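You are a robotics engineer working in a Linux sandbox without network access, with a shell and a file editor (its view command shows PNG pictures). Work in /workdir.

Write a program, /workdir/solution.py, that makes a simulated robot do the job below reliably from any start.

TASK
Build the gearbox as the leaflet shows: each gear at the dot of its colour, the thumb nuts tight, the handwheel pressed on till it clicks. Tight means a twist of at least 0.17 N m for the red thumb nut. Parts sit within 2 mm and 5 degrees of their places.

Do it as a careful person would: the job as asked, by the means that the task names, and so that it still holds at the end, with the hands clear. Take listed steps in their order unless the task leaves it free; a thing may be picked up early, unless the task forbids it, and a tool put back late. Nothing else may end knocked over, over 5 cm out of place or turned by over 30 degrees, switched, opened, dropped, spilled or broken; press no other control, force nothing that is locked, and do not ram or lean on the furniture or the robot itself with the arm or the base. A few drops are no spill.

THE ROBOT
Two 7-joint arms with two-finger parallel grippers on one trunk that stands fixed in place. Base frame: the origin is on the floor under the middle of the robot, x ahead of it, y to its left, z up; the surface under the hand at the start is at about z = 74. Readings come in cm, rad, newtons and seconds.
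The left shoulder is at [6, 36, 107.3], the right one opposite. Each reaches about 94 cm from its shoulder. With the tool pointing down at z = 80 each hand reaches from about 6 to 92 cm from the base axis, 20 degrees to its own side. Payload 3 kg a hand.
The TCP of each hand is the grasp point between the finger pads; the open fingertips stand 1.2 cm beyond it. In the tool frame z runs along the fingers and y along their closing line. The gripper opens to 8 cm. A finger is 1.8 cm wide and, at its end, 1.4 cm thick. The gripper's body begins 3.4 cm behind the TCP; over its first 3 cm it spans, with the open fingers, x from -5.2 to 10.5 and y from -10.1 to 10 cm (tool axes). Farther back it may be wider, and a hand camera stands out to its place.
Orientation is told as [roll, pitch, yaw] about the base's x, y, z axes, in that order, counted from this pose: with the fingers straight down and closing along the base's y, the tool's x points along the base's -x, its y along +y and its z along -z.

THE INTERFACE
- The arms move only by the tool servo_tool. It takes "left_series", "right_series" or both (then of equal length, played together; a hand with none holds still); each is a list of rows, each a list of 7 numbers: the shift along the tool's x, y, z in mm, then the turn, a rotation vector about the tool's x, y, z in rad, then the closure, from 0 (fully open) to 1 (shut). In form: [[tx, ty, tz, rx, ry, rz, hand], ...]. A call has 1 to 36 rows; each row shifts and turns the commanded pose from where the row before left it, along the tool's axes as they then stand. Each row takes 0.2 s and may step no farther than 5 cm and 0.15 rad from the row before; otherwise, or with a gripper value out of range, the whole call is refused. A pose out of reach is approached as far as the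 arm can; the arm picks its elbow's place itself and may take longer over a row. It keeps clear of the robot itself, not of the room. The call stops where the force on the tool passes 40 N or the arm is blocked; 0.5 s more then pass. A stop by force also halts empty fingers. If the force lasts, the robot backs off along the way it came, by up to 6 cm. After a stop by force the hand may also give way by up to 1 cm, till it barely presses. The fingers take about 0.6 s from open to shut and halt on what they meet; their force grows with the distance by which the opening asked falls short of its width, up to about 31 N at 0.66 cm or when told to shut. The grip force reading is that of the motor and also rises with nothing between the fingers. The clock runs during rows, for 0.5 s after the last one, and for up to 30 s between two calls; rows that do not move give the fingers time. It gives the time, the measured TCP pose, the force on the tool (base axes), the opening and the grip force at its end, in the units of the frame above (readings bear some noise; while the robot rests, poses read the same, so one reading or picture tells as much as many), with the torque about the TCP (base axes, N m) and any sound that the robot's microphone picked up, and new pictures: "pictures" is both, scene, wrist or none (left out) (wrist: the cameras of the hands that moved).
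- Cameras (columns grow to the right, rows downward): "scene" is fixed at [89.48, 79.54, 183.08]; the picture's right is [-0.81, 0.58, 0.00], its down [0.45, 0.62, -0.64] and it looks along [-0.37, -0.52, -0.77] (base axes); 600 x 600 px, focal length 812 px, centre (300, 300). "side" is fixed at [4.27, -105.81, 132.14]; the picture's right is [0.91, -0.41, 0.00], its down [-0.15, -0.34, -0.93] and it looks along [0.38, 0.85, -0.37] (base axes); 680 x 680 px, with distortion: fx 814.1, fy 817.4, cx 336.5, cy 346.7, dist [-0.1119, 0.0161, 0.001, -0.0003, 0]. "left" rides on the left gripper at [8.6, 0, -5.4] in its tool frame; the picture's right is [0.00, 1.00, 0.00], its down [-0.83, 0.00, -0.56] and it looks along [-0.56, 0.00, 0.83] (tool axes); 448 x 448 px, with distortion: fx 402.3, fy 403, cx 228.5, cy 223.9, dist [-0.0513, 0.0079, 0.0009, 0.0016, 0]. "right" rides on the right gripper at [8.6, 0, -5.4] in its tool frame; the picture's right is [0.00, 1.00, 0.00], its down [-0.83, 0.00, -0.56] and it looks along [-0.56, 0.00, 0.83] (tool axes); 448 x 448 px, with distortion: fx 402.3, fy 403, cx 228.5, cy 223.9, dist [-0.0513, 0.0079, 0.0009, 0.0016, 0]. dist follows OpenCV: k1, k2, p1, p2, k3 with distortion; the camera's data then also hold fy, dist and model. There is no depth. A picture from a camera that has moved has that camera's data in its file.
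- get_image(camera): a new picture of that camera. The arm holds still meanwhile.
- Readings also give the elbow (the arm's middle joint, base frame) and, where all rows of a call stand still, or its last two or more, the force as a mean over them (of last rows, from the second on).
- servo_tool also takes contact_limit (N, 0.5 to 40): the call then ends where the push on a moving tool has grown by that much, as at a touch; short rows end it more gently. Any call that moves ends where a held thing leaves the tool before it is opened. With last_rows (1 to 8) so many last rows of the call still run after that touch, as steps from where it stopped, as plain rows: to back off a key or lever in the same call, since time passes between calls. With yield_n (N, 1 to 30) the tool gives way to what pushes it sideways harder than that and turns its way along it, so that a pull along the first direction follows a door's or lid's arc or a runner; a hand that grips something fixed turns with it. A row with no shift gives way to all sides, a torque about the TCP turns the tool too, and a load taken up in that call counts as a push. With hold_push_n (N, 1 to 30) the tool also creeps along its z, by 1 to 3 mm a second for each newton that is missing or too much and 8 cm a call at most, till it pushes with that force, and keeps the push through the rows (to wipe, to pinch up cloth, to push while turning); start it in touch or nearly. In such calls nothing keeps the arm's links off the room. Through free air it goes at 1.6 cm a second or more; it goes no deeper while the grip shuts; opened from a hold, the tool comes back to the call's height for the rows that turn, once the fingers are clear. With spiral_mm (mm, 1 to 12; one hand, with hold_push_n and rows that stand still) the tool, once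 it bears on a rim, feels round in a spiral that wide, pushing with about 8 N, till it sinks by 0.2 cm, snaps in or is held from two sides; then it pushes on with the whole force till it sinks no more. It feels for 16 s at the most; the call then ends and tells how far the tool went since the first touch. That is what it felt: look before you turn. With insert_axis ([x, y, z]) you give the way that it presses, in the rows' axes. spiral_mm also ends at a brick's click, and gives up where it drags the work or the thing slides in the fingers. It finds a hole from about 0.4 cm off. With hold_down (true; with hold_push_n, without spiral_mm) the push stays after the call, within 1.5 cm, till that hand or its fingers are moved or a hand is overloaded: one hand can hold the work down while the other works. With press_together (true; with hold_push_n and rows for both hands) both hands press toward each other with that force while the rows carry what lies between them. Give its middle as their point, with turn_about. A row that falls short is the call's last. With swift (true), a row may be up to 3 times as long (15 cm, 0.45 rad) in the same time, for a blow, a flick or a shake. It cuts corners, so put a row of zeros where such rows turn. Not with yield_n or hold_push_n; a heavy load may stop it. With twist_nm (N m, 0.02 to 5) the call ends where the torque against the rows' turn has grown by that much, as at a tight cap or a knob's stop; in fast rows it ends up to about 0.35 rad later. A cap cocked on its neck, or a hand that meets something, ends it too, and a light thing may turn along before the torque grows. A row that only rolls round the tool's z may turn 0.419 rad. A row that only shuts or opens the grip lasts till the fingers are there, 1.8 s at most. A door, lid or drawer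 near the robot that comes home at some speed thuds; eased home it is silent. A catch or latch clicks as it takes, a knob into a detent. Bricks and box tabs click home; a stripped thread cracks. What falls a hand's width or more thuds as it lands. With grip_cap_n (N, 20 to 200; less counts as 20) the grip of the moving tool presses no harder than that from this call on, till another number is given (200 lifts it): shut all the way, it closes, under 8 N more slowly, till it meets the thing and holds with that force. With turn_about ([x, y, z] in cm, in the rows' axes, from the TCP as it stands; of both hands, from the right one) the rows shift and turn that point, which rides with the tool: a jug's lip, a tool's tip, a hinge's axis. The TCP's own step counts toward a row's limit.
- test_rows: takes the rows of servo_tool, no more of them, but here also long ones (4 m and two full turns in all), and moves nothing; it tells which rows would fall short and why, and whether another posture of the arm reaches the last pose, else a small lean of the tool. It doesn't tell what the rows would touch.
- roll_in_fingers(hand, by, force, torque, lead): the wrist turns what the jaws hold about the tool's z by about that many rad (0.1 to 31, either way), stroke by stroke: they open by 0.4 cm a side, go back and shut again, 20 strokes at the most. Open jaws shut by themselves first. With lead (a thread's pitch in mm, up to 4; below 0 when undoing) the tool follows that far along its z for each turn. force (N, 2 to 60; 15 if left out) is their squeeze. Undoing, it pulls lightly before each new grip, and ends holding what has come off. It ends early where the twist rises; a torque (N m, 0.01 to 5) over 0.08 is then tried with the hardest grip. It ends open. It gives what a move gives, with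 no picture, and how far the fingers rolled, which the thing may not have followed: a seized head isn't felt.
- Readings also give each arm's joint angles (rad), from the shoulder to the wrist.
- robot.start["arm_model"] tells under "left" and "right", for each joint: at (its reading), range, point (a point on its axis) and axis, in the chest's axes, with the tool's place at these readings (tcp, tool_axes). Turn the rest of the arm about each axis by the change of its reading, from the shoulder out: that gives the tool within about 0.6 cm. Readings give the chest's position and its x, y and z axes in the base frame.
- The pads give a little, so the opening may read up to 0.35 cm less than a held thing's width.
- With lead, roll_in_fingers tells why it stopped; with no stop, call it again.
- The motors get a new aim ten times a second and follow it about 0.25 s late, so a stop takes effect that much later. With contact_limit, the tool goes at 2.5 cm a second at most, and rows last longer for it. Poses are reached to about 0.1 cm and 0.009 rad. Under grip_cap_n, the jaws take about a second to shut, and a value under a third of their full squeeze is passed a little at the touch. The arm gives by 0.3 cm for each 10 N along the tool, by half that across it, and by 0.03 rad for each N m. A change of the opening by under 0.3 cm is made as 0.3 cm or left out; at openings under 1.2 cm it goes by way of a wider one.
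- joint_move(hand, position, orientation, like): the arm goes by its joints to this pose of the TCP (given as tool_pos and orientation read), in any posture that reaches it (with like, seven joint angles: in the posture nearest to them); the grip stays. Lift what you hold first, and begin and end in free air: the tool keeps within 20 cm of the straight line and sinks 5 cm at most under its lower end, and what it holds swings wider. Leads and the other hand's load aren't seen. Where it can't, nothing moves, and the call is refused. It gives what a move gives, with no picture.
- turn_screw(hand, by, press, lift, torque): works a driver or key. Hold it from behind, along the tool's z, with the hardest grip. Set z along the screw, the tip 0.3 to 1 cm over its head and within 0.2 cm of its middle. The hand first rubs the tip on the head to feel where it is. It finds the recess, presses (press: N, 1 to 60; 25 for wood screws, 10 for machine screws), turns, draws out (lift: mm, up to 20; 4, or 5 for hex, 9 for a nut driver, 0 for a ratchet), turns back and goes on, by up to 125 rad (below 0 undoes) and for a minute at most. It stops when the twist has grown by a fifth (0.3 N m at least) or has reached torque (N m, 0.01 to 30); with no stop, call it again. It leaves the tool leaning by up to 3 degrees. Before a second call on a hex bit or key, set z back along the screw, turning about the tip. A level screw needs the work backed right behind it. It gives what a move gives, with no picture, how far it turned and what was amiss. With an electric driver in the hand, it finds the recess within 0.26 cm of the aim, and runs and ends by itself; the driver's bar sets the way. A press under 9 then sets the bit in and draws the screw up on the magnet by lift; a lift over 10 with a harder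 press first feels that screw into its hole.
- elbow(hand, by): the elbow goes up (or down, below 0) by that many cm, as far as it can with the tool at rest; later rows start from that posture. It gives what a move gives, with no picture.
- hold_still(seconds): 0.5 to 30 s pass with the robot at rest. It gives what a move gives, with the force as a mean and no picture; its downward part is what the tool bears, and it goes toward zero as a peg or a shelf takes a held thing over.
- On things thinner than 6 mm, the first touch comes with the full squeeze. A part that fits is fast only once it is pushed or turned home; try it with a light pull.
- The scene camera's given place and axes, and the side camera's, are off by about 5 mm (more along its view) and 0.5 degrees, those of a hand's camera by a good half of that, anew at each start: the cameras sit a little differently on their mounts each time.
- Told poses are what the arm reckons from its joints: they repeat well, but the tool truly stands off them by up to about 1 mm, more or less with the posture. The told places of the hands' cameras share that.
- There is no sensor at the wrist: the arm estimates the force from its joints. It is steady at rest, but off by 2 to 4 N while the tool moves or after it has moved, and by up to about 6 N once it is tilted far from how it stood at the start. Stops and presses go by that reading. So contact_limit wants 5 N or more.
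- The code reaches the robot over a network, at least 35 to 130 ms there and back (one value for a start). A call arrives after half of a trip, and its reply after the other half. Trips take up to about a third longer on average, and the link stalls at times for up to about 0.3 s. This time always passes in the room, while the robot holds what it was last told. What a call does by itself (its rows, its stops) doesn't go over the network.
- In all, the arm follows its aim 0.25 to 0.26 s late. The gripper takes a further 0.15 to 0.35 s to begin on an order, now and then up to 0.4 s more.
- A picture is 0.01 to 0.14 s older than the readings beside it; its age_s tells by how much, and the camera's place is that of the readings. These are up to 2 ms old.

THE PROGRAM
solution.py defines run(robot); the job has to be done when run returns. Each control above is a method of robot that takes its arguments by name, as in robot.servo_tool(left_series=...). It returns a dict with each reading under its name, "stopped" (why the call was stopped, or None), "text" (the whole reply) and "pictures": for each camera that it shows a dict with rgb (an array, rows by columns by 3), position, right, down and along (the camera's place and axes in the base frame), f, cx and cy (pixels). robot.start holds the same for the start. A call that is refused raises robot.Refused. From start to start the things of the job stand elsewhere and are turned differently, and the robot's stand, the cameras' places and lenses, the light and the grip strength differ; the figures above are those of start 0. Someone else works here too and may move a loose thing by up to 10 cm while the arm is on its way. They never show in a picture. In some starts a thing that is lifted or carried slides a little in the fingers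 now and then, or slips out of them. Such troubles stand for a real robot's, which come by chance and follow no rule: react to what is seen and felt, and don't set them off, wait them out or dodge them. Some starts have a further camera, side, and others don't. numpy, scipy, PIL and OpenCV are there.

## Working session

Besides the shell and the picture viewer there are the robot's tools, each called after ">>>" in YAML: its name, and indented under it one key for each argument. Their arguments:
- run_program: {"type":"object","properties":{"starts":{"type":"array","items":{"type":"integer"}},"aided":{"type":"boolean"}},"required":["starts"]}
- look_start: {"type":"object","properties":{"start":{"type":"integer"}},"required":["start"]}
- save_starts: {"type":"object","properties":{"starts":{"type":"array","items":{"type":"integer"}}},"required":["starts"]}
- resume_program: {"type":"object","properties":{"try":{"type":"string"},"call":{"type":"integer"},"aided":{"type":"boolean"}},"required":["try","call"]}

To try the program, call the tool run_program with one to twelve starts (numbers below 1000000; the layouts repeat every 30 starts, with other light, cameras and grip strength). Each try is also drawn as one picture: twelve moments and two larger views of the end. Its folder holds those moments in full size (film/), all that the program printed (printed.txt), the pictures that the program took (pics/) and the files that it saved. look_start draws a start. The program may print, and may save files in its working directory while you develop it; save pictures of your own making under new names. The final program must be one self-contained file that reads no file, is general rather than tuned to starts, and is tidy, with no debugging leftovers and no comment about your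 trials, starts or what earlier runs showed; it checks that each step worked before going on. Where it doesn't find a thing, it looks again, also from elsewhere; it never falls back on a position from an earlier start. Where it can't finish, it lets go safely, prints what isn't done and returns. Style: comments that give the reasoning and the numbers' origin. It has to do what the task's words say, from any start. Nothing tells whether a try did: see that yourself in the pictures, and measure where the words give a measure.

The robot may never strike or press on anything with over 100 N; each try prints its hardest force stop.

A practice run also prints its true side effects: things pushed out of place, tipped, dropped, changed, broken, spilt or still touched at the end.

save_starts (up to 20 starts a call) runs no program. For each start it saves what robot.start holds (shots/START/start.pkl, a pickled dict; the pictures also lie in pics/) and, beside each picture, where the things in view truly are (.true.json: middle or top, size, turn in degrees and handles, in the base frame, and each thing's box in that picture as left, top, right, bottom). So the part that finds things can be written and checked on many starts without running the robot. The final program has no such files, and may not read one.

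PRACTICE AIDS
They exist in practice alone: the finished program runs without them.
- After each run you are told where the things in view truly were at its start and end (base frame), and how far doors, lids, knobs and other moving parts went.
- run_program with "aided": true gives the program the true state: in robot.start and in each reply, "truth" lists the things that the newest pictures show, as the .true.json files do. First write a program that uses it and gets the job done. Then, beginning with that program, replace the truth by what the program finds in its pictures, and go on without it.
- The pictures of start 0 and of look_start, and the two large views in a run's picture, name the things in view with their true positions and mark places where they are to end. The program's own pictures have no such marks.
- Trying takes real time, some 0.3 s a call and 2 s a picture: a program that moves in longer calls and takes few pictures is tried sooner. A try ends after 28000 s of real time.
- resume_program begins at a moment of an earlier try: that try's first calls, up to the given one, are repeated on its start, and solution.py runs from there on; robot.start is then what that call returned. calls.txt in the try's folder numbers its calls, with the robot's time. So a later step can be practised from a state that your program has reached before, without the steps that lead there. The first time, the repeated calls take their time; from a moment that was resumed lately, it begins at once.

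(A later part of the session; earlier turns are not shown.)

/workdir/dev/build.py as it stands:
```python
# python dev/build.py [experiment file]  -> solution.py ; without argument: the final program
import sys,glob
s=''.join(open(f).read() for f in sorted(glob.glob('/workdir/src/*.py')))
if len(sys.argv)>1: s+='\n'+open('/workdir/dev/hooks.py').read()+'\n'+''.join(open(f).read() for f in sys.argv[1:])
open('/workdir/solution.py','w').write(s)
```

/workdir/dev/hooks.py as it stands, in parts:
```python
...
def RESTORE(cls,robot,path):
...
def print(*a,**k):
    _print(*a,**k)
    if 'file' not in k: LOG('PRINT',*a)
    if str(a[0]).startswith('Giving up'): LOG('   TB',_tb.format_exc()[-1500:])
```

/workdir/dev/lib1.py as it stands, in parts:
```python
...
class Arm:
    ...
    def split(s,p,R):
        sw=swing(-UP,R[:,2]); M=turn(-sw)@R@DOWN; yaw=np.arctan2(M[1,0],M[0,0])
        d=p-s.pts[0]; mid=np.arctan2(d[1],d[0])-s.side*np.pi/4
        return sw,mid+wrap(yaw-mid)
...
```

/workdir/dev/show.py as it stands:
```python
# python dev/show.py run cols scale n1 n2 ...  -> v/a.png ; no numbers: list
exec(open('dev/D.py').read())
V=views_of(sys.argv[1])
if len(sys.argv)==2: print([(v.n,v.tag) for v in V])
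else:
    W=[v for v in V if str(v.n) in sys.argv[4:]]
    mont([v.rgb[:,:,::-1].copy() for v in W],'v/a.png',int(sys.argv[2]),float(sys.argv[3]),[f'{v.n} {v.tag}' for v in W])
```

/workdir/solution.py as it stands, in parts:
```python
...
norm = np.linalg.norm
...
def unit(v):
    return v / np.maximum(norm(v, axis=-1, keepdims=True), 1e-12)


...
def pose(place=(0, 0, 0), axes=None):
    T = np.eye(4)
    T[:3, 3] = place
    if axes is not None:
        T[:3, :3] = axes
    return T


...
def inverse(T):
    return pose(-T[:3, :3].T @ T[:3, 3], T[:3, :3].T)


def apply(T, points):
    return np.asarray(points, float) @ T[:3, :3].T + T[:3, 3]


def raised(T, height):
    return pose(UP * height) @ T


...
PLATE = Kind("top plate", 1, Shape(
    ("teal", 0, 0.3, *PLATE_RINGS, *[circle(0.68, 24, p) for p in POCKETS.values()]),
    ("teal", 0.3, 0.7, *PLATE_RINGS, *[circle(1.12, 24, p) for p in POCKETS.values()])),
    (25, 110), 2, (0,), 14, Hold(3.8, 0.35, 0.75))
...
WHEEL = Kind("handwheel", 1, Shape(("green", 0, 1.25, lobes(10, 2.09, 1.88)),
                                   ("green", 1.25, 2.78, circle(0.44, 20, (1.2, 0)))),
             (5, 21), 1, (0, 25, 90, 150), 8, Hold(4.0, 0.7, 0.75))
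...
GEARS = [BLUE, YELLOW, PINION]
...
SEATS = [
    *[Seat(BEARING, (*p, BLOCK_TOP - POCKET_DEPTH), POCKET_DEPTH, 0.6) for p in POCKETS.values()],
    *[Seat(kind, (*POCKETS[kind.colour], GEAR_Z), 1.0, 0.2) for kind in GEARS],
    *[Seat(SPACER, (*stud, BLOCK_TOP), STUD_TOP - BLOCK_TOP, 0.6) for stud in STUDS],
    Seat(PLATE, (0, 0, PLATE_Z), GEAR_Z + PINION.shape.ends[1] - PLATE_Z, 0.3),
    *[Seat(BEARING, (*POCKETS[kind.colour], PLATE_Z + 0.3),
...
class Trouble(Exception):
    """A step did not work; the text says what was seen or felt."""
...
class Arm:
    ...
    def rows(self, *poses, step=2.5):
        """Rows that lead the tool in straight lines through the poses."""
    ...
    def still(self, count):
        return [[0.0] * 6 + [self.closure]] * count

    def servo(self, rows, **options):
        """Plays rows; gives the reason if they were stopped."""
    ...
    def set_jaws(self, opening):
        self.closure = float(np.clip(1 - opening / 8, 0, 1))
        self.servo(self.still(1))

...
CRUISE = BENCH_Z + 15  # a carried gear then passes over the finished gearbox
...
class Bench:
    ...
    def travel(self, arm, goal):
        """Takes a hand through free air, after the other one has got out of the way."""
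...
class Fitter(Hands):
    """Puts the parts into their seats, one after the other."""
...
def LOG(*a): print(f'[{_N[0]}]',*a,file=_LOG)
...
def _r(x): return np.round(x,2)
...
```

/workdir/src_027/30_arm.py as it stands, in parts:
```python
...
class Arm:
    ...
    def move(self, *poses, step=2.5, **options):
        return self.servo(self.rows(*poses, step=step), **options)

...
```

```bash
cd /workdir; cat > dev/x_drop.py <<'E'
_sight=Fitter.sight_seat; _done=set(); _rng=[None]
def _dropper(self,arm,seat,tool):
    if _rng[0] is None: _rng[0]=np.random.default_rng(int(abs(self.base.pose[0,3])*1000))
    r=_rng[0]
    if seat not in _done:
        _done.add(seat)
        if r.random()<(0.6 if seat.kind in GEARS+[PLATE,WHEEL] else 0.3):
            hover=raised(tool,self.hover(seat)); f=min(1,r.uniform(0.3,1.25)); here=arm.tool
            way=(hover-here)[:3,3]*[1,1,0]; T=pose(-way*(1-f))@hover
            if f<1: T=raised(T,max(0,r.uniform(CRUISE-4,CRUISE)-T[2,3]))
            v=unit(way)*min(3,norm(way)*(1-f))*r.random()
            try: self.travel(arm,pose(-v)@T)
            except Trouble: return _sight(self,arm,seat,tool)
            arm.closure=1-(arm.hold.width+0.5)/8; arm.servo(arm.still(2)+arm.rows(pose(v)@T,step=max(norm(v)/2.9,0.1))+arm.still(2)); arm.set_jaws(0)
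            LOG('DROP',SEATS.index(seat),seat.kind.name,'f %.2f'%f,_r(apply(inverse(self.base.pose),T[:3,3])))
            raise Trouble('dropped')
    return _sight(self,arm,seat,tool)
Fitter.sight_seat=_dropper
E
python dev/build.py dev/x_drop.py; python -c "import ast;ast.parse(open('solution.py').read())"
```

```text
(no output)
```

>>> run_program:
  starts: [62,63,64,67,68,71,72,74,75,77]

```text
start 62: the program ran to its end; ended at 835 s after 576 calls; force stops 0; side effects: none; picture: runs/028_start62/film.png
truly, at the start (base frame, cm): gearbox base middle [48.5, -7.3, 77.3], turned 32.0 degrees; orange pinion middle [36.4, 25.5, 76.9], turned -131.0 degrees; yellow double gear middle [55.9, 24.9, 76.4], turned 1.0 degrees; blue output gear middle [57.4, 12.3, 76.4], turned 154.0 degrees; ball bearing middle [35.7, 18.0, 76.4], turned -99.0 degrees; ball bearing middle [34.9, 12.6, 76.4], turned -99.0 degrees; ball bearing middle [34.0, 7.3, 76.4], turned -99.0 degrees; ball bearing middle [30.4, 18.8, 76.4], turned -99.0 degrees; ball bearing middle [29.5, 13.5, 76.4], turned -99.0 degrees; ball bearing middle [28.7, 8.2, 76.4], turned -99.0 degrees; white spacer middle [51.9, -43.9, 75.6], turned 129.0 degrees; white spacer middle [56.5, -37.4, 75.6], turned -19.0 degrees; white spacer middle [39.6, -48.9, 75.6], turned 75.0 degrees; white spacer middle [41.3, -26.6, 77.0], turned -109.0 degrees; teal top plate middle [27.4, -6.7, 75.7], turned -93.0 degrees; red thumb nut middle [38.4, -18.6, 74.7], turned 177.0 degrees
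truly, at the end (base frame, cm): gearbox base middle [48.5, -7.3, 77.3], turned 32.0 degrees; orange pinion middle [36.4, 25.5, 76.9], turned -131.0 degrees; yellow double gear middle [55.9, 24.9, 76.4], turned 1.0 degrees; blue output gear middle [47.1, 5.8, 75.8], turned -19.0 degrees; ball bearing middle [35.7, 18.0, 76.4], turned -99.0 degrees; ball bearing middle [45.3, -9.3, 75.8], turned -159.0 degrees; ball bearing middle [51.8, -5.3, 75.8], turned -153.0 degrees; ball bearing middle [30.4, 18.8, 76.4], turned -99.0 degrees; ball bearing middle [48.5, -7.3, 75.8], turned -130.0 degrees; ball bearing middle [36.7, 1.8, 74.3], turned -131.0 degrees; white spacer middle [51.9, -43.9, 75.6], turned 129.0 degrees; white spacer middle [56.5, -37.4, 75.6], turned -19.0 degrees; white spacer middle [39.6, -48.9, 75.6], turned 75.0 degrees; white spacer middle [41.3, -26.6, 77.0], turned -109.0 degrees; teal top plate middle [27.4, -6.7, 75.7], turned -93.0 degrees; red thumb nut middle [41.9, 2.7, 74.7], turned 122.0 degrees
Trying again: dropped.
Trying again: dropped.
Trying again: the jaws shut to 0.0 cm, which is not the blue gear.
Trying again: the jaws shut to 0.0 cm, which is not the blue gear.
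Trying again: the jaws shut to 0.0 cm, which is not the blue gear.
Trying again: the jaws shut to 0.0 cm, which is not the blue gear.
Trying again: the jaws shut to 0.0 cm, which is not the blue gear.
Giving up: the blue gear did not go in.
Not fitted: blue gear, yellow gear, orange pinion, spacer, spacer, spacer, spacer, top plate, bearing, bearing, bearing, thumb nut, thumb nut, thumb nut, thumb nut, handwheel.

start 63: the program ran to its end; ended at 2404 s after 1816 calls; force stops 0; side effects: none; picture: runs/028_start63/film.png
truly, at the start (base frame, cm): gearbox base middle [55.0, -1.0, 77.3], turned -90.0 degrees; orange pinion middle [38.7, 41.6, 76.9], turned 146.0 degrees; yellow double gear middle [67.8, 28.9, 76.4], turned -114.0 degrees; blue output gear middle [62.4, 16.3, 76.3], turned -106.0 degrees; ball bearing middle [43.8, 30.3, 76.4], turned -74.0 degrees; ball bearing middle [45.4, 25.1, 76.4], turned -74.0 degrees; ball bearing middle [46.9, 19.9, 76.4], turned -74.0 degrees; ball bearing middle [38.7, 28.7, 76.4], turned -74.0 degrees; ball bearing middle [40.2, 23.6, 76.4], turned -74.0 degrees; ball bearing middle [41.7, 18.4, 76.4], turned -74.0 degrees; white spacer middle [66.7, -38.1, 75.6], turned -44.0 degrees; white spacer middle [65.9, -33.0, 75.6], turned 28.0 degrees; white spacer middle [58.9, -14.7, 75.6], turned -21.0 degrees; white spacer middle [41.8, -19.7, 75.6], turned -64.0 degrees; teal top plate middle [41.3, 0.3, 75.6], turned -83.0 degrees; red thumb nut middle [48.1, -24.3, 74.7], turned -35.0 degrees
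truly, at the end (base frame, cm): gearbox base middle [55.0, -1.0, 77.3], turned -90.0 degrees; orange pinion middle [55.0, 2.9, 78.5], turned 133.0 degrees; yellow double gear middle [55.0, -1.0, 77.9], turned -53.0 degrees; blue output gear middle [55.0, -4.9, 77.9], turned 169.0 degrees; ball bearing middle [50.0, 20.2, 75.1], turned -74.0 degrees; ball bearing middle [55.0, -1.0, 75.8], turned -92.0 degrees; ball bearing middle [55.0, -4.9, 75.8], turned -112.0 degrees; ball bearing middle [55.0, 2.9, 75.9], turned -130.0 degrees; ball bearing middle [55.0, -1.0, 79.8], turned -152.0 degrees; ball bearing middle [55.0, -4.8, 79.7], turned -112.0 degrees; white spacer middle [52.2, 6.8, 77.5], turned -158.0 degrees; white spacer middle [52.2, -8.8, 77.5], turned 44.0 degrees; white spacer middle [57.7, -8.7, 77.5], turned -63.0 degrees; white spacer middle [57.7, 6.9, 77.5], turned -65.0 degrees; teal top plate middle [55.0, -0.9, 79.4], turned -90.0 degrees; red thumb nut middle [48.1, -24.3, 74.7], turned -35.0 degrees
Trying again: dropped.
Trying again: dropped.
Trying again: dropped.
Trying again: dropped.
Trying again: no bearing is to be seen.
Trying again: no bearing is to be seen.
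Trying again: no bearing is to be seen.
Trying again: no bearing is to be seen.
Trying again: no bearing is to be seen.
Trying again: no bearing is to be seen.
Giving up: the bearing did not go in.
Not fitted: bearing, thumb nut, thumb nut, thumb nut, thumb nut, handwheel.

start 64: the program ran to its end; ended at 1579 s after 975 calls; force stops 0; side effects: none; picture: runs/028_start64/film.png
truly, at the start (base frame, cm): gearbox base middle [52.4, 11.0, 77.3], turned -85.0 degrees; orange pinion middle [65.5, 28.9, 76.9], turned 47.0 degrees; yellow double gear middle [79.4, 34.5, 76.4], turned 163.0 degrees; blue output gear middle [57.7, 33.3, 77.1], turned -90.0 degrees; ball bearing middle [47.5, 37.4, 76.4], turned -100.0 degrees; ball bearing middle [46.5, 32.1, 76.4], turned -100.0 degrees; ball bearing middle [45.5, 26.8, 76.4], turned -100.0 degrees; ball bearing middle [42.1, 38.4, 76.4], turned -100.0 degrees; ball bearing middle [41.2, 33.0, 76.4], turned -100.0 degrees; ball bearing middle [40.2, 27.7, 76.4], turned -100.0 degrees; white spacer middle [57.6, -30.5, 75.6], turned 100.0 degrees; white spacer middle [35.2, -1.9, 75.6], turned -26.0 degrees; white spacer middle [43.1, -28.7, 75.6], turned -112.0 degrees; white spacer middle [68.0, -10.8, 75.6], turned 135.0 degrees; teal top plate middle [35.8, 12.8, 75.4], turned 88.0 degrees; red thumb nut middle [45.3, -6.0, 74.7], turned 63.0 degrees
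truly, at the end (base frame, cm): gearbox base middle [52.4, 11.0, 77.3], turned -85.0 degrees; orange pinion middle [52.1, 14.8, 78.5], turned 140.0 degrees; yellow double gear middle [52.4, 11.0, 77.9], turned 115.0 degrees; blue output gear middle [52.8, 7.1, 77.9], turned -54.0 degrees; ball bearing middle [52.8, 7.1, 75.8], turned -140.0 degrees; ball bearing middle [52.4, 11.0, 75.8], turned -119.0 degrees; ball bearing middle [46.8, 25.0, 75.7], turned -119.0 degrees; ball bearing middle [52.1, 14.8, 75.8], turned -140.0 degrees; ball bearing middle [41.2, 33.1, 76.4], turned -100.0 degrees; ball bearing middle [40.2, 27.7, 76.4], turned -100.0 degrees; white spacer middle [49.0, 18.5, 77.5], turned -134.0 degrees; white spacer middle [55.8, 3.5, 77.5], turned -5.0 degrees; white spacer middle [50.4, 3.0, 77.5], turned -85.0 degrees; white spacer middle [54.4, 19.0, 77.5], turned 49.0 degrees; teal top plate middle [43.7, 11.1, 75.6], turned 89.0 degrees; red thumb nut middle [45.3, -6.0, 74.7], turned 63.0 degrees
Trying again: the left hand was stopped on its way: stopped (left hand): the held thing left the tool; the commanded pose is now the measured one.
Trying again: dropped.
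Trying again: dropped.
Trying again: dropped.
Trying again: dropped.
Trying again: the right hand was stopped on its way: stopped (right hand): the held thing left the tool; the commanded pose is now the measured one.
Trying again: lifting the top plate: stopped in row 6 (left hand): the held thing left the tool; the commanded pose is now the measured one.
Trying again: dropped.
Trying again: there is no room to grasp or to push the top plate.
Trying again: there is no room to grasp or to push the top plate.
Trying again: there is no room to grasp or to push the top plate.
Trying again: there is no room to grasp or to push the top plate.
Giving up: the top plate did not go in.
Not fitted: top plate, bearing, bearing, bearing, thumb nut, thumb nut, thumb nut, thumb nut, handwheel.

start 67: the program ran to its end; ended at 1249 s after 862 calls; force stops 0; side effects: none; picture: runs/028_start67/film.png
truly, at the start (base frame, cm): gearbox base middle [60.4, -2.4, 77.3], turned -92.0 degrees; orange pinion middle [43.5, 38.2, 76.9], turned 131.0 degrees; yellow double gear middle [59.6, 25.5, 77.1], turned -86.0 degrees; blue output gear middle [60.2, 16.7, 77.1], turned -86.0 degrees; ball bearing middle [49.6, 30.1, 76.4], turned -89.0 degrees; ball bearing middle [49.7, 24.7, 76.4], turned -89.0 degrees; ball bearing middle [49.9, 19.3, 76.4], turned -89.0 degrees; ball bearing middle [44.2, 30.0, 76.4], turned -89.0 degrees; ball bearing middle [44.3, 24.6, 76.4], turned -89.0 degrees; ball bearing middle [44.5, 19.2, 76.4], turned -89.0 degrees; white spacer middle [64.1, -36.6, 77.0], turned -105.0 degrees; white spacer middle [68.9, -1.4, 75.6], turned -87.0 degrees; white spacer middle [49.4, -31.8, 75.6], turned -40.0 degrees; white spacer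 middle [64.3, -42.1, 75.6], turned 164.0 degrees; teal top plate middle [46.4, 4.3, 75.7], turned -106.0 degrees; red thumb nut middle [57.8, -18.9, 76.1], turned -92.0 degrees
truly, at the end (base frame, cm): gearbox base middle [60.4, -2.4, 77.3], turned -92.0 degrees; orange pinion middle [60.2, 1.7, 78.6], turned 147.0 degrees; yellow double gear middle [60.8, -4.8, 77.9], turned -76.0 degrees; blue output gear middle [60.2, -8.4, 78.8], turned -123.0 degrees; ball bearing middle [60.6, 1.4, 75.8], turned -153.0 degrees; ball bearing middle [60.4, -2.4, 75.8], turned -112.0 degrees; ball bearing middle [60.3, -6.3, 75.8], turned -151.0 degrees; ball bearing middle [44.3, 30.1, 76.4], turned -89.0 degrees; ball bearing middle [48.0, -16.0, 74.3], turned -81.0 degrees; ball bearing middle [61.5, -8.3, 80.1], turned -178.0 degrees; white spacer middle [62.8, -10.3, 77.5], turned -43.0 degrees; white spacer middle [58.0, 5.6, 77.5], turned 27.0 degrees; white spacer middle [63.4, 5.4, 77.5], turned -6.0 degrees; white spacer middle [57.3, -10.1, 77.5], turned 175.0 degrees; teal top plate middle [61.9, -4.7, 78.7], turned -107.0 degrees; red thumb nut middle [57.8, -18.9, 76.1], turned -92.0 degrees
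Trying again: dropped.
Trying again: dropped.
Trying again: dropped.
Trying again: dropped.
Trying again: the gearbox is not where it was.
Trying again: the gearbox is not where it was.
Trying again: the gearbox is not where it was.
Trying again: the gearbox is not where it was.
Trying again: the gearbox is not where it was.
Giving up: the bearing did not go in.
Not fitted: bearing, bearing, thumb nut, thumb nut, thumb nut, thumb nut, handwheel.

start 68: the program ran to its end; ended at 1475 s after 927 calls; force stops 1, the hardest at 97 N; side effects: none; picture: runs/028_start68/film.png
truly, at the start (base frame, cm): gearbox base middle [49.6, 0.5, 77.3], turned 87.0 degrees; orange pinion middle [55.6, 42.2, 76.9], turned -97.0 degrees; yellow double gear middle [51.4, 27.7, 77.1], turned -89.0 degrees; blue output gear middle [56.4, 17.6, 76.4], turned 124.0 degrees; ball bearing middle [40.6, 29.3, 76.4], turned -74.0 degrees; ball bearing middle [42.0, 24.1, 76.4], turned -74.0 degrees; ball bearing middle [43.5, 18.9, 76.4], turned -74.0 degrees; ball bearing middle [35.4, 27.8, 76.4], turned -74.0 degrees; ball bearing middle [36.9, 22.6, 76.4], turned -74.0 degrees; ball bearing middle [38.3, 17.5, 76.4], turned -74.0 degrees; white spacer middle [27.2, -6.1, 75.6], turned -126.0 degrees; white spacer middle [57.6, -13.7, 75.6], turned -156.0 degrees; white spacer middle [59.0, -8.4, 75.6], turned 100.0 degrees; white spacer middle [32.1, -31.4, 75.6], turned 90.0 degrees; teal top plate middle [37.5, -6.7, 75.7], turned -86.0 degrees; red thumb nut middle [49.0, -16.3, 74.7], turned -175.0 degrees
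truly, at the end (base frame, cm): gearbox base middle [49.6, 0.4, 77.3], turned 87.0 degrees; orange pinion middle [49.5, -3.4, 78.5], turned 101.0 degrees; yellow double gear middle [49.6, 0.5, 77.9], turned -68.0 degrees; blue output gear middle [49.8, 4.3, 77.9], turned 62.0 degrees; ball bearing middle [49.5, -3.4, 75.8], turned -137.0 degrees; ball bearing middle [62.1, 6.0, 74.3], turned 166.0 degrees; ball bearing middle [49.8, 4.3, 75.9], turned -76.0 degrees; ball bearing middle [35.4, 27.8, 76.4], turned -74.0 degrees; ball bearing middle [30.0, 10.2, 74.3], turned -78.0 degrees; ball bearing middle [49.6, 0.5, 75.9], turned -96.0 degrees; white spacer middle [47.3, 8.4, 77.5], turned -85.0 degrees; white spacer middle [46.6, -7.2, 77.5], turned -89.0 degrees; white spacer middle [52.6, 8.2, 77.5], turned -38.0 degrees; white spacer middle [52.0, -7.5, 77.5], turned 147.0 degrees; teal top plate middle [42.4, -3.7, 75.7], turned -94.0 degrees; red thumb nut middle [49.0, -16.3, 74.7], turned -175.0 degrees
Trying again: dropped.
Trying again: dropped.
Trying again: the orange pinion has slipped out of the fingers.
Trying again: the orange pinion can't be brought upright into a hand.
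Trying again: dropped.
Trying again: there is no room to grasp or to push the top plate.
Trying again: there is no room to grasp or to push the top plate.
Trying again: there is no room to grasp or to push the top plate.
Trying again: there is no room to grasp or to push the top plate.
Trying again: there is no room to grasp or to push the top plate.
Giving up: the top plate did not go in.
Not fitted: top plate, bearing, bearing, bearing, thumb nut, thumb nut, thumb nut, thumb nut, handwheel.

start 71: the program ran to its end; ended at 2163 s after 939 calls; force stops 0; side effects: none; picture: runs/028_start71/film.png
truly, at the start (base frame, cm): gearbox base middle [48.5, -3.5, 77.3], turned -99.0 degrees; orange pinion middle [67.4, 21.0, 76.9], turned -34.0 degrees; yellow double gear middle [62.9, 30.3, 76.4], turned 89.0 degrees; blue output gear middle [62.8, 5.9, 76.4], turned -114.0 degrees; ball bearing middle [35.8, 25.2, 76.4], turned -68.0 degrees; ball bearing middle [37.8, 20.2, 76.4], turned -68.0 degrees; ball bearing middle [39.8, 15.2, 76.4], turned -68.0 degrees; ball bearing middle [30.8, 23.2, 76.4], turned -68.0 degrees; ball bearing middle [32.8, 18.2, 76.4], turned -68.0 degrees; ball bearing middle [34.8, 13.2, 76.4], turned -68.0 degrees; white spacer middle [62.3, -27.5, 75.6], turned -176.0 degrees; white spacer middle [38.9, -14.0, 75.6], turned -33.0 degrees; white spacer middle [57.6, -39.8, 75.6], turned -128.0 degrees; white spacer middle [28.6, -25.4, 75.6], turned 178.0 degrees; teal top plate middle [32.7, -9.7, 75.7], turned -91.0 degrees; red thumb nut middle [44.6, -22.6, 75.0], turned -75.0 degrees
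truly, at the end (base frame, cm): gearbox base middle [48.2, -3.7, 77.3], turned -99.0 degrees; orange pinion middle [48.9, 0.1, 78.5], turned -13.0 degrees; yellow double gear middle [48.2, -3.7, 77.9], turned 109.0 degrees; blue output gear middle [47.6, -7.5, 77.9], turned -112.0 degrees; ball bearing middle [48.9, 0.1, 79.7], turned -113.0 degrees; ball bearing middle [48.2, -3.7, 79.7], turned -89.0 degrees; ball bearing middle [48.8, 0.1, 75.8], turned -75.0 degrees; ball bearing middle [47.6, -7.5, 79.8], turned -112.0 degrees; ball bearing middle [48.2, -3.7, 75.8], turned -86.0 degrees; ball bearing middle [47.6, -7.5, 75.8], turned -67.0 degrees; white spacer middle [44.3, -10.9, 77.5], turned -144.0 degrees; white spacer middle [52.1, 3.5, 77.5], turned -52.0 degrees; white spacer middle [49.6, -11.8, 77.5], turned -65.0 degrees; white spacer middle [46.7, 4.4, 77.5], turned -148.0 degrees; teal top plate middle [48.2, -3.7, 79.4], turned -99.0 degrees; red thumb nut middle [44.3, -11.0, 80.5], turned -120.0 degrees
Trying again: dropped.
Trying again: dropped.
Trying again: dropped.
Trying again: dropped.
The gearbox is built.

start 72: the program ran to its end; ended at 1787 s after 1054 calls; force stops 0; side effects: none; picture: runs/028_start72/film.png
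truly, at the start (base frame, cm): gearbox base middle [73.2, -9.5, 77.3], turned -88.0 degrees; orange pinion middle [51.1, 34.9, 76.9], turned -40.0 degrees; yellow double gear middle [83.7, 32.1, 76.4], turned 24.0 degrees; blue output gear middle [77.5, 19.3, 76.4], turned -48.0 degrees; ball bearing middle [59.3, 19.9, 76.4], turned -111.0 degrees; ball bearing middle [57.3, 14.9, 76.4], turned -111.0 degrees; ball bearing middle [55.4, 9.9, 76.4], turned -111.0 degrees; ball bearing middle [54.2, 21.9, 76.4], turned -111.0 degrees; ball bearing middle [52.3, 16.9, 76.4], turned -111.0 degrees; ball bearing middle [50.3, 11.8, 76.4], turned -111.0 degrees; white spacer middle [77.4, -36.8, 75.6], turned -74.0 degrees; white spacer middle [44.0, -23.9, 75.6], turned -157.0 degrees; white spacer middle [44.2, -11.1, 75.6], turned -124.0 degrees; white spacer middle [53.5, -17.9, 77.0], turned 92.0 degrees; teal top plate middle [56.4, -3.3, 75.5], turned -38.0 degrees; red thumb nut middle [62.8, -17.7, 74.7], turned -11.0 degrees
truly, at the end (base frame, cm): gearbox base middle [73.2, -9.5, 77.3], turned -88.0 degrees; orange pinion middle [73.1, -5.6, 78.5], turned -82.0 degrees; yellow double gear middle [73.3, -9.4, 77.9], turned 76.0 degrees; blue output gear middle [73.4, -13.5, 78.0], turned -150.0 degrees; ball bearing middle [59.3, 20.0, 76.4], turned -111.0 degrees; ball bearing middle [57.3, 14.9, 76.4], turned -111.0 degrees; ball bearing middle [73.3, -9.4, 75.8], turned -107.0 degrees; ball bearing middle [73.4, -13.6, 80.1], turned 130.0 degrees; ball bearing middle [73.2, -5.6, 75.8], turned -158.0 degrees; ball bearing middle [73.4, -13.3, 75.8], turned 101.0 degrees; white spacer middle [70.3, -1.8, 77.5], turned -13.0 degrees; white spacer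 middle [75.8, -1.6, 77.5], turned -128.0 degrees; white spacer middle [70.8, -17.4, 77.5], turned -141.0 degrees; white spacer middle [76.2, -17.2, 77.5], turned 18.0 degrees; teal top plate middle [73.3, -9.5, 79.4], turned -88.0 degrees; red thumb nut middle [61.6, -19.1, 74.7], turned -21.0 degrees
Trying again: dropped.
Trying again: dropped.
Trying again: the top plate is not where it was seen.
Trying again: there is no room to grasp or to push the top plate.
Trying again: the top plate is not where it was seen.
Trying again: there is no room to grasp or to push the top plate.
Trying again: dropped.
Trying again: the bearing is not in its seat.
Trying again: the bearing is not in its seat.
Trying again: the bearing is not in its seat.
Trying again: the bearing is not in its seat.
Trying again: the bearing is not in its seat.
Giving up: the bearing did not go in.
Not fitted: bearing, bearing, bearing, thumb nut, thumb nut, thumb nut, thumb nut, handwheel.

start 74: the program ran to its end; ended at 2667 s after 1330 calls; force stops 0; side effects: none; picture: runs/028_start74/film.png
truly, at the start (base frame, cm): gearbox base middle [57.6, 16.0, 77.3], turned -92.0 degrees; orange pinion middle [37.8, 45.3, 76.9], turned -165.0 degrees; yellow double gear middle [71.6, 42.6, 76.4], turned 178.0 degrees; blue output gear middle [70.4, 32.1, 76.3], turned -34.0 degrees; ball bearing middle [51.5, 48.0, 76.4], turned -105.0 degrees; ball bearing middle [50.2, 42.8, 76.4], turned -105.0 degrees; ball bearing middle [48.8, 37.5, 76.4], turned -105.0 degrees; ball bearing middle [46.3, 49.3, 76.4], turned -105.0 degrees; ball bearing middle [45.0, 44.1, 76.4], turned -105.0 degrees; ball bearing middle [43.6, 38.9, 76.4], turned -105.0 degrees; white spacer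 middle [47.4, 1.1, 75.6], turned 146.0 degrees; white spacer middle [46.9, -20.3, 75.6], turned -23.0 degrees; white spacer middle [59.7, -29.2, 75.6], turned -8.0 degrees; white spacer middle [42.3, -3.0, 75.6], turned 124.0 degrees; teal top plate middle [42.8, 17.4, 75.7], turned -94.0 degrees; red thumb nut middle [55.7, -0.1, 74.7], turned -71.0 degrees
truly, at the end (base frame, cm): gearbox base middle [56.8, 16.0, 77.3], turned -90.0 degrees; orange pinion middle [56.8, 19.9, 78.5], turned -167.0 degrees; yellow double gear middle [56.8, 16.0, 77.9], turned -151.0 degrees; blue output gear middle [56.8, 12.2, 77.9], turned -132.0 degrees; ball bearing middle [56.8, 12.2, 75.8], turned 164.0 degrees; ball bearing middle [56.8, 16.0, 75.8], turned -139.0 degrees; ball bearing middle [56.8, 19.9, 75.8], turned -178.0 degrees; ball bearing middle [56.8, 12.2, 79.7], turned -153.0 degrees; ball bearing middle [56.8, 16.0, 79.7], turned -140.0 degrees; ball bearing middle [56.8, 19.9, 79.8], turned -133.0 degrees; white spacer middle [54.1, 8.2, 77.5], turned 128.0 degrees; white spacer middle [59.4, 23.8, 77.5], turned 117.0 degrees; white spacer middle [54.0, 23.8, 77.5], turned 72.0 degrees; white spacer middle [59.5, 8.2, 77.5], turned 138.0 degrees; teal top plate middle [56.8, 16.1, 79.4], turned -90.0 degrees; red thumb nut middle [59.5, 8.2, 80.5], turned -174.0 degrees
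Trying again: dropped.
Trying again: dropped.
Trying again: dropped.
Trying again: dropped.
Trying again: the spacer is not where it was seen.
Trying again: the spacer is not where it was seen.
Trying again: the spacer is not where it was seen.
Trying again: the spacer is not where it was seen.
Trying again: dropped.
Trying again: dropped.
Trying again: dropped.
Trying again: the handwheel is not where it was seen.
The gearbox is built.

start 75: the program ran to its end; ended at 2081 s after 1272 calls; force stops 0; side effects: none; picture: runs/028_start75/film.png
truly, at the start (base frame, cm): gearbox base middle [55.0, 3.5, 77.3], turned -4.0 degrees; orange pinion middle [59.8, 19.3, 76.9], turned -83.0 degrees; yellow double gear middle [52.9, 43.2, 76.4], turned 84.0 degrees; blue output gear middle [54.2, 14.8, 76.3], turned 15.0 degrees; ball bearing middle [39.0, 32.9, 76.4], turned -83.0 degrees; ball bearing middle [39.6, 27.5, 76.4], turned -83.0 degrees; ball bearing middle [40.3, 22.2, 76.4], turned -83.0 degrees; ball bearing middle [33.6, 32.2, 76.4], turned -83.0 degrees; ball bearing middle [34.3, 26.9, 76.4], turned -83.0 degrees; ball bearing middle [35.0, 21.5, 76.4], turned -83.0 degrees; white spacer middle [62.1, -23.2, 75.6], turned 13.0 degrees; white spacer middle [50.4, -40.3, 75.6], turned 126.0 degrees; white spacer middle [60.2, -28.4, 75.6], turned 34.0 degrees; white spacer middle [53.4, -30.3, 77.0], turned 32.0 degrees; teal top plate middle [34.6, 6.0, 75.5], turned 81.0 degrees; red thumb nut middle [50.1, -9.4, 74.7], turned 151.0 degrees
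truly, at the end (base frame, cm): gearbox base middle [54.9, 3.3, 77.3], turned -7.0 degrees; orange pinion middle [51.0, 3.7, 78.5], turned 54.0 degrees; yellow double gear middle [54.9, 3.3, 77.9], turned -61.0 degrees; blue output gear middle [58.7, 2.8, 77.9], turned -22.0 degrees; ball bearing middle [58.7, 2.9, 79.7], turned -25.0 degrees; ball bearing middle [51.0, 3.7, 75.8], turned -46.0 degrees; ball bearing middle [54.9, 3.3, 75.8], turned -30.0 degrees; ball bearing middle [53.1, 7.0, 76.2], turned 136.0 degrees; ball bearing middle [54.9, 3.3, 79.8], turned -104.0 degrees; ball bearing middle [58.7, 2.9, 75.8], turned 175.0 degrees; white spacer middle [62.3, -0.3, 77.5], turned -39.0 degrees; white spacer middle [47.4, 6.9, 77.5], turned 26.0 degrees; white spacer middle [62.9, 5.1, 77.5], turned 32.0 degrees; white spacer middle [46.7, 1.5, 77.5], turned -124.0 degrees; teal top plate middle [54.9, 3.3, 79.4], turned -7.0 degrees; red thumb nut middle [50.1, -9.4, 74.7], turned 151.0 degrees
Trying again: dropped.
Trying again: dropped.
Trying again: dropped.
Trying again: dropped.
Trying again: dropped.
Trying again: dropped.
Trying again: dropped.
Trying again: the top plate has slipped out of the fingers.
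Trying again: dropped.
Trying again: dropped.
Trying again: the bearing is not where it was seen.
Trying again: the bearing is not where it was seen.
Trying again: the bearing is not where it was seen.
Trying again: the bearing is not where it was seen.
Trying again: the bearing is not where it was seen.
Giving up: the bearing did not go in.
Not fitted: bearing, thumb nut, thumb nut, thumb nut, thumb nut, handwheel.

start 77: the program ran to its end; ended at 2395 s after 1167 calls; force stops 0; side effects: none; picture: runs/028_start77/film.png
truly, at the start (base frame, cm): gearbox base middle [48.8, 3.6, 77.3], turned 82.0 degrees; orange pinion middle [31.3, 18.7, 76.9], turned -123.0 degrees; yellow double gear middle [67.3, 33.8, 76.4], turned -36.0 degrees; blue output gear middle [49.4, 24.7, 77.1], turned -89.0 degrees; ball bearing middle [40.8, 39.3, 76.4], turned -88.0 degrees; ball bearing middle [40.9, 33.9, 76.4], turned -88.0 degrees; ball bearing middle [41.1, 28.5, 76.4], turned -88.0 degrees; ball bearing middle [35.4, 39.1, 76.4], turned -88.0 degrees; ball bearing middle [35.5, 33.7, 76.4], turned -88.0 degrees; ball bearing middle [35.7, 28.3, 76.4], turned -88.0 degrees; white spacer middle [61.4, -14.8, 75.6], turned 84.0 degrees; white spacer middle [61.2, -22.5, 75.6], turned 159.0 degrees; white spacer middle [42.6, -30.2, 75.6], turned 104.0 degrees; white spacer middle [62.7, -9.4, 75.6], turned -24.0 degrees; teal top plate middle [33.6, -0.6, 75.7], turned -94.0 degrees; red thumb nut middle [52.3, -12.1, 75.1], turned -14.0 degrees
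truly, at the end (base frame, cm): gearbox base middle [48.0, 3.7, 77.3], turned 80.0 degrees; orange pinion middle [47.4, -0.1, 78.5], turned -163.0 degrees; yellow double gear middle [48.1, 3.7, 77.9], turned 165.0 degrees; blue output gear middle [48.7, 7.5, 77.9], turned -70.0 degrees; ball bearing middle [48.1, 3.7, 75.8], turned -66.0 degrees; ball bearing middle [48.7, 7.5, 75.8], turned -157.0 degrees; ball bearing middle [47.4, -0.2, 79.7], turned -153.0 degrees; ball bearing middle [48.1, 3.7, 79.7], turned -140.0 degrees; ball bearing middle [47.4, -0.2, 75.8], turned 7.0 degrees; ball bearing middle [48.7, 7.5, 79.7], turned -94.0 degrees; white spacer middle [52.0, 11.0, 77.5], turned 104.0 degrees; white spacer middle [46.7, 11.9, 77.5], turned -138.0 degrees; white spacer middle [49.4, -4.5, 77.5], turned 170.0 degrees; white spacer middle [44.0, -3.6, 77.5], turned 20.0 degrees; teal top plate middle [48.1, 3.7, 79.4], turned -100.0 degrees; red thumb nut middle [52.0, 10.9, 80.5], turned 143.0 degrees
Trying again: dropped.
Trying again: dropped.
Trying again: dropped.
Trying again: the yellow gear has moved.
Trying again: dropped.
Trying again: dropped.
Trying again: dropped.
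Trying again: dropped.
The gearbox is built.
```

```bash
cd /workdir; grep -n "limit at" runs/028_start68/log.txt | cut -c1-60; n=$(grep "limit at" runs/028_start68/log.txt | head -1 | sed -E 's/^\[([0-9]+).*/\1/'); dev/calls 028_start68 $((n-14)) $((n+6)) 210
```

```text
485:[379]     servo l 1  t 570.7 p [52.28, 17.02, 80.69] [0.
[365] joint r 0 t 541.3 p [45.24, -2.0, 106.13] [-0.002, 0.251, -0.002] F [0.6, -0.1, 1.1] w 3.17 0.0 
[366] look right sweep<take_stock
[367] joint r 0 t 543.0 p [29.2, -1.91, 106.13] [-0.002, 0.249, -0.003] F [0.8, -0.3, 0.7] w 3.17 0.0 
[368] look right sweep<take_stock
[368] STOCK [('bearing', 3), ('blue gear', 0), ('yellow gear', 0), ('orange pinion', 1), ('spacer', 4), ('top plate', 1), ('thumb nut', 4), ('handwheel', 1)] [0. 0. 0.]
[369] joint r 0 t 555.3 p [35.98, -52.09, 107.98] [0.002, 0.002, 0.002] F [0.6, -0.3, -0.1] w 3.17 0.1 
[370] joint l 0 t 558.1 p [51.3, 20.67, 89.12] [0.0, -0.094, -1.316] F [0.7, 0.9, 0.5] w 1.7 0.1 
[371] look left view<inspect
[372] joint l 0 t 561.3 p [48.54, 17.17, 89.08] [0.003, -0.094, 0.012] F [0.0, 0.9, 0.7] w 1.7 0.0 
[373] look left view<inspect
[373] INSPECT left orange pinion [52.27 17.04 78.27] lean 0
[374] servo l 1 t 563.5 p [48.54, 17.17, 89.07] [0.003, -0.094, 0.011] F [-0.1, 0.9, 0.8] w 2.7 0.1 
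[375] joint l 0 t 565.6 p [52.28, 17.02, 85.61] [0.0, 0.0, -0.824] F [-1.5, -0.2, 1.4] w 2.7 0.0 
[376] look left grip<pick
[377] servo l 1 t 567.0 p [52.28, 17.04, 85.59] [0.0, 0.002, -0.822] F [-1.7, 0.6, 1.4] w 1.7 0.1 
[378] servo l 2 {'cl': 9} t 569.7 p [52.26, 17.07, 80.66] [0.0, 0.002, -0.822] F [0.4, -0.4, 0.4] w 1.7 0.0 
[379] servo l 1 t 570.7 p [52.28, 17.02, 80.69] [0.0, -0.005, -0.831] F [0.3, 0.3, 0.0] w 0.8 0.0 STOP1 the force on the tool passed its limit at 97 N (the readings are from after the stop); the commanded pose 
[380] servo l 11 {'cl': 9} t 574.3 p [52.23, 16.96, 85.59] [-0.002, -0.004, -0.831] F [-0.1, 0.0, 0.4] w 0.0 24.9 
[381] look left pick<g
[381] PRINT Trying again: the orange pinion has slipped out of the fingers.
[382] servo l 1 t 575.1 p [52.23, 16.97, 85.58] [-0.002, -0.004, -0.831] F [-0.2, 0.0, 0.5] w 0.0 25.6 
[383] servo l 1 t 576.3 p [52.23, 16.97, 85.59] [-0.002, -0.004, -0.831] F [0.0, 0.1, 0.4] w 1.7 0.0 
[384] servo l 3 t 577.5 p [52.26, 16.99, 91.64] [-0.002, -0.004, -0.831] F [-1.3, 0.1, 0.2] w 1.7 0.1 
[385] joint l 0 t 579.6 p [61.22, 52.18, 106.53] [0.002, 0.253, 0.002] F [0.5, 0.5, 1.0] w 1.7 0.0 
```

```bash
cd /workdir; for s in 62 63 64 67 68 72 75; do echo "== $s"; dev/lg 028_start$s 'DROP|PRINT|STOCK|INSPECT|SETDOWN|SHOVED|SITS' | grep -v "again: dropped" | sed -E "s/\('(bear|blue|yell|oran|spac|top |thum|hand)[a-z ]*', ([0-9])\),?/\2/g" | tac | awk '/DROP/{n++} {print} n==1{exit}' | tac | head -9 | cut -c1-130; done
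```

```text
== 62
[282] DROP 3 blue gear f 0.64 [-8.79 -4.3  12.45]
[331] STOCK [3 1 1 1 4 0 4 1] [0. 0. 0.]
[335] INSPECT right blue gear [45.99  5.22 77.25] lean 34
[343] PRINT Trying again: the jaws shut to 0.0 cm, which is not the blue gear.
[389] STOCK [3 1 1 1 4 0 4 1] [0. 0. 0.]
[393] INSPECT right blue gear [45.96  5.18 77.01] lean 49
[401] PRINT Trying again: the jaws shut to 0.0 cm, which is not the blue gear.
[447] STOCK [3 1 1 1 4 0 4 1] [0. 0. 0.]
[451] INSPECT right blue gear [45.96  5.23 76.98] lean 49
== 63
[604] DROP 10 top plate f 1.00 [-3.8   0.02 12.26]
[652] STOCK [2 0 0 0 0 1 4 1] [0. 0. 0.]
[656] INSPECT right top plate [54.99 -1.05 79.45] lean 0
[659] SITS top plate [ 0.018 -0.048 -0.002] 0.1 0.9 0.85
[663] INSPECT right bearing [34.06 -2.   74.29] lean 0
[696] SITS bearing [ 0.016  0.003 -0.068] 0.4 0.87 0.91
[700] INSPECT right bearing [68.   -1.98 74.25] lean 0
[732] SITS bearing [ 0.006 -0.028 -0.041] 0.4 0.89 0.94
[874] PRINT Trying again: no bearing is to be seen.
== 64
[802] DROP 10 top plate f 0.65 [ 1.26  6.33 13.55]
[843] STOCK [3 0 0 0 0 1 4 1] [0. 0. 0.]
[848] INSPECT left top plate [43.73 11.   75.61] lean 6
[848] PRINT Trying again: there is no room to grasp or to push the top plate.
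[885] STOCK [3 0 0 0 0 1 4 1] [0. 0. 0.]
[890] INSPECT left top plate [43.71 11.07 75.69] lean 6
[890] PRINT Trying again: there is no room to grasp or to push the top plate.
[927] STOCK [3 0 0 0 0 1 4 1] [0. 0. 0.]
[932] INSPECT left top plate [43.69 11.05 75.7 ] lean 5
== 67
[555] DROP 12 bearing f 1.00 [-0.04 -0.02 12.82]
[596] STOCK [2 0 0 0 0 0 4 1] [0. 0. 0.]
[601] INSPECT left bearing [60.24 -2.34 80.28] lean 28
[611] PRINT Trying again: the gearbox is not where it was.
[619] SETDOWN left [ 48.7  -15.56  81.17] lean 0
[656] STOCK [2 0 0 0 0 0 4 1] [0. 0. 0.]
[660] INSPECT right bearing [ 48.11 -16.08  74.34] lean 0
[672] PRINT Trying again: the gearbox is not where it was.
[680] SETDOWN right [39.93 12.05 81.57] lean 0
== 68
[714] DROP 10 top plate f 0.58 [-0.63 -5.11 14.03]
[754] STOCK [3 0 0 0 0 1 4 1] [0. 0. 0.]
[758] INSPECT right top plate [42.46 -3.71 75.74] lean 5
[758] PRINT Trying again: there is no room to grasp or to push the top plate.
[796] STOCK [3 0 0 0 0 1 4 1] [0. 0. 0.]
[800] INSPECT right top plate [42.47 -3.72 75.74] lean 5
[800] PRINT Trying again: there is no room to grasp or to push the top plate.
[838] STOCK [3 0 0 0 0 1 4 1] [0. 0. 0.]
[842] INSPECT right top plate [42.49 -3.72 75.74] lean 5
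== 72
[727] DROP 11 bearing f 0.53 [14.24 13.39 13.84]
[768] STOCK [3 0 0 0 0 0 4 1] [0. 0. 0.]
[772] INSPECT right bearing [57.67  6.63 74.34] lean 0
[811] SITS bearing [-0.135  0.156  0.4  ] 0.9 0.92 0.97
[811] PRINT Trying again: the bearing is not in its seat.
[849] STOCK [3 0 0 0 0 0 4 1] [0. 0. 0.]
[853] INSPECT right bearing [ 73.19 -13.07  80.1 ] lean 0
[871] SITS bearing [0.123 0.08  0.23 ] 0.5 0.92 0.96
[871] PRINT Trying again: the bearing is not in its seat.
== 75
[1059] DROP 13 bearing f 0.88 [ 2.93 -1.6  13.67]
[1099] STOCK [1 0 0 0 0 0 4 1] [0. 0. 0.]
[1103] PRINT Trying again: the bearing is not where it was seen.
[1141] STOCK [1 0 0 0 0 0 4 1] [0. 0. 0.]
[1145] PRINT Trying again: the bearing is not where it was seen.
[1183] STOCK [1 0 0 0 0 0 4 1] [0. 0. 0.]
[1187] PRINT Trying again: the bearing is not where it was seen.
[1225] STOCK [1 0 0 0 0 0 4 1] [0. 0. 0.]
[1229] PRINT Trying again: the bearing is not where it was seen.
```

```bash
cd /workdir; grep -H "limit at" runs/0{18,19,20,21,24,27,28}_*/log.txt | grep -E "servo . 1  t" | sed -E 's/runs.//; s/.log.txt:/ /; s/ +/ /g; s/ F \[.*\] T \[.*\] w/ w/; s/stopped in.*limit at/STOP/; s/\(the read.*//; s/ \[[-0-9., ]*\] w/ w/' | cut -c1-130; python dev/show.py 028_start68 3 1 371 373 376
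```

```text
021_start14 [194] servo l 1 t 330.1 p [40.12, 1.79, 75.33] w 3.25 0.1 STOP 40 N 
028_start68 [379] servo l 1 t 570.7 p [52.28, 17.02, 80.69] w 0.8 0.0 STOP 97 N 
```

View /workdir/v/a.png

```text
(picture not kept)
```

```bash
cd /workdir; sed -n 377,380p runs/028_start68/calls.txt | cut -c1-100; cat > dev/x11.py <<'E'
def run(robot):
    b=RESTORE(Fitter,robot,'/workdir/runs/028_start68/state_4.pkl'); arm=b.arms[0]; _N[0]=378; arm.closure=1-1.74/8
    rng=np.random.default_rng(0); T0=arm.tool; out=[]
    for rep in range(40):
        arm.closure=1.0; s=arm.servo(arm.still(1)); out.append((s or '-').split('limit at ')[-1][:3]+'/%.2f'%arm.opening)
        if arm.opening<0.3: break
        arm.set_jaws(1.74); here=arm.tool
        arm.move(here@pose([0,rng.uniform(-0.3,0.3),0])@inverse(here)@pose([*here[:2,3],T0[2,3]],T0[:3,:3]))
    print(*out)
E
python dev/build.py dev/x11.py
```

```text
377 567.0 s servo_tool
378 569.7 s servo_tool
379 570.7 s servo_tool
380 574.3 s servo_tool
```

>>> resume_program:
  try: "028_start68"
  call: 378

```text
start 68: the program ran to its end; ended at 574 s after 4 calls; force stops 1, the hardest at 97 N; side effects: none; picture: runs/029_start68/film.png
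truly, at the start (base frame, cm): gearbox base middle [49.6, 0.5, 77.3], turned 87.0 degrees; orange pinion middle [55.6, 42.2, 76.9], turned -97.0 degrees; yellow double gear middle [51.4, 27.7, 77.1], turned -89.0 degrees; blue output gear middle [56.4, 17.6, 76.4], turned 124.0 degrees; ball bearing middle [40.6, 29.3, 76.4], turned -74.0 degrees; ball bearing middle [42.0, 24.1, 76.4], turned -74.0 degrees; ball bearing middle [43.5, 18.9, 76.4], turned -74.0 degrees; ball bearing middle [35.4, 27.8, 76.4], turned -74.0 degrees; ball bearing middle [36.9, 22.6, 76.4], turned -74.0 degrees; ball bearing middle [38.3, 17.5, 76.4], turned -74.0 degrees; white spacer middle [27.2, -6.1, 75.6], turned -126.0 degrees; white spacer middle [57.6, -13.7, 75.6], turned -156.0 degrees; white spacer middle [59.0, -8.4, 75.6], turned 100.0 degrees; white spacer middle [32.1, -31.4, 75.6], turned 90.0 degrees; teal top plate middle [37.5, -6.7, 75.7], turned -86.0 degrees; red thumb nut middle [49.0, -16.3, 74.7], turned -175.0 degrees
truly, at the end (base frame, cm): gearbox base middle [49.6, 0.5, 77.3], turned 87.0 degrees; orange pinion middle [56.7, 10.9, 75.6], turned -15.0 degrees; yellow double gear middle [49.6, 0.5, 77.9], turned -62.0 degrees; blue output gear middle [49.8, 4.3, 77.9], turned 62.0 degrees; ball bearing middle [49.5, -3.4, 75.8], turned -137.0 degrees; ball bearing middle [62.1, 6.0, 74.3], turned 166.0 degrees; ball bearing middle [49.8, 4.3, 75.9], turned -76.0 degrees; ball bearing middle [35.4, 27.8, 76.4], turned -74.0 degrees; ball bearing middle [30.0, 10.2, 74.3], turned -78.0 degrees; ball bearing middle [49.6, 0.5, 75.8], turned -96.0 degrees; white spacer middle [27.2, -6.1, 75.6], turned -126.0 degrees; white spacer middle [57.6, -13.7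, 75.6], turned -156.0 degrees; white spacer middle [59.0, -8.4, 75.6], turned 100.0 degrees; white spacer middle [32.1, -31.4, 75.6], turned 90.0 degrees; teal top plate middle [37.5, -6.7, 75.7], turned -86.0 degrees; red thumb nut middle [49.0, -16.3, 74.7], turned -175.0 degrees
97 /0.80 -/0.00
```

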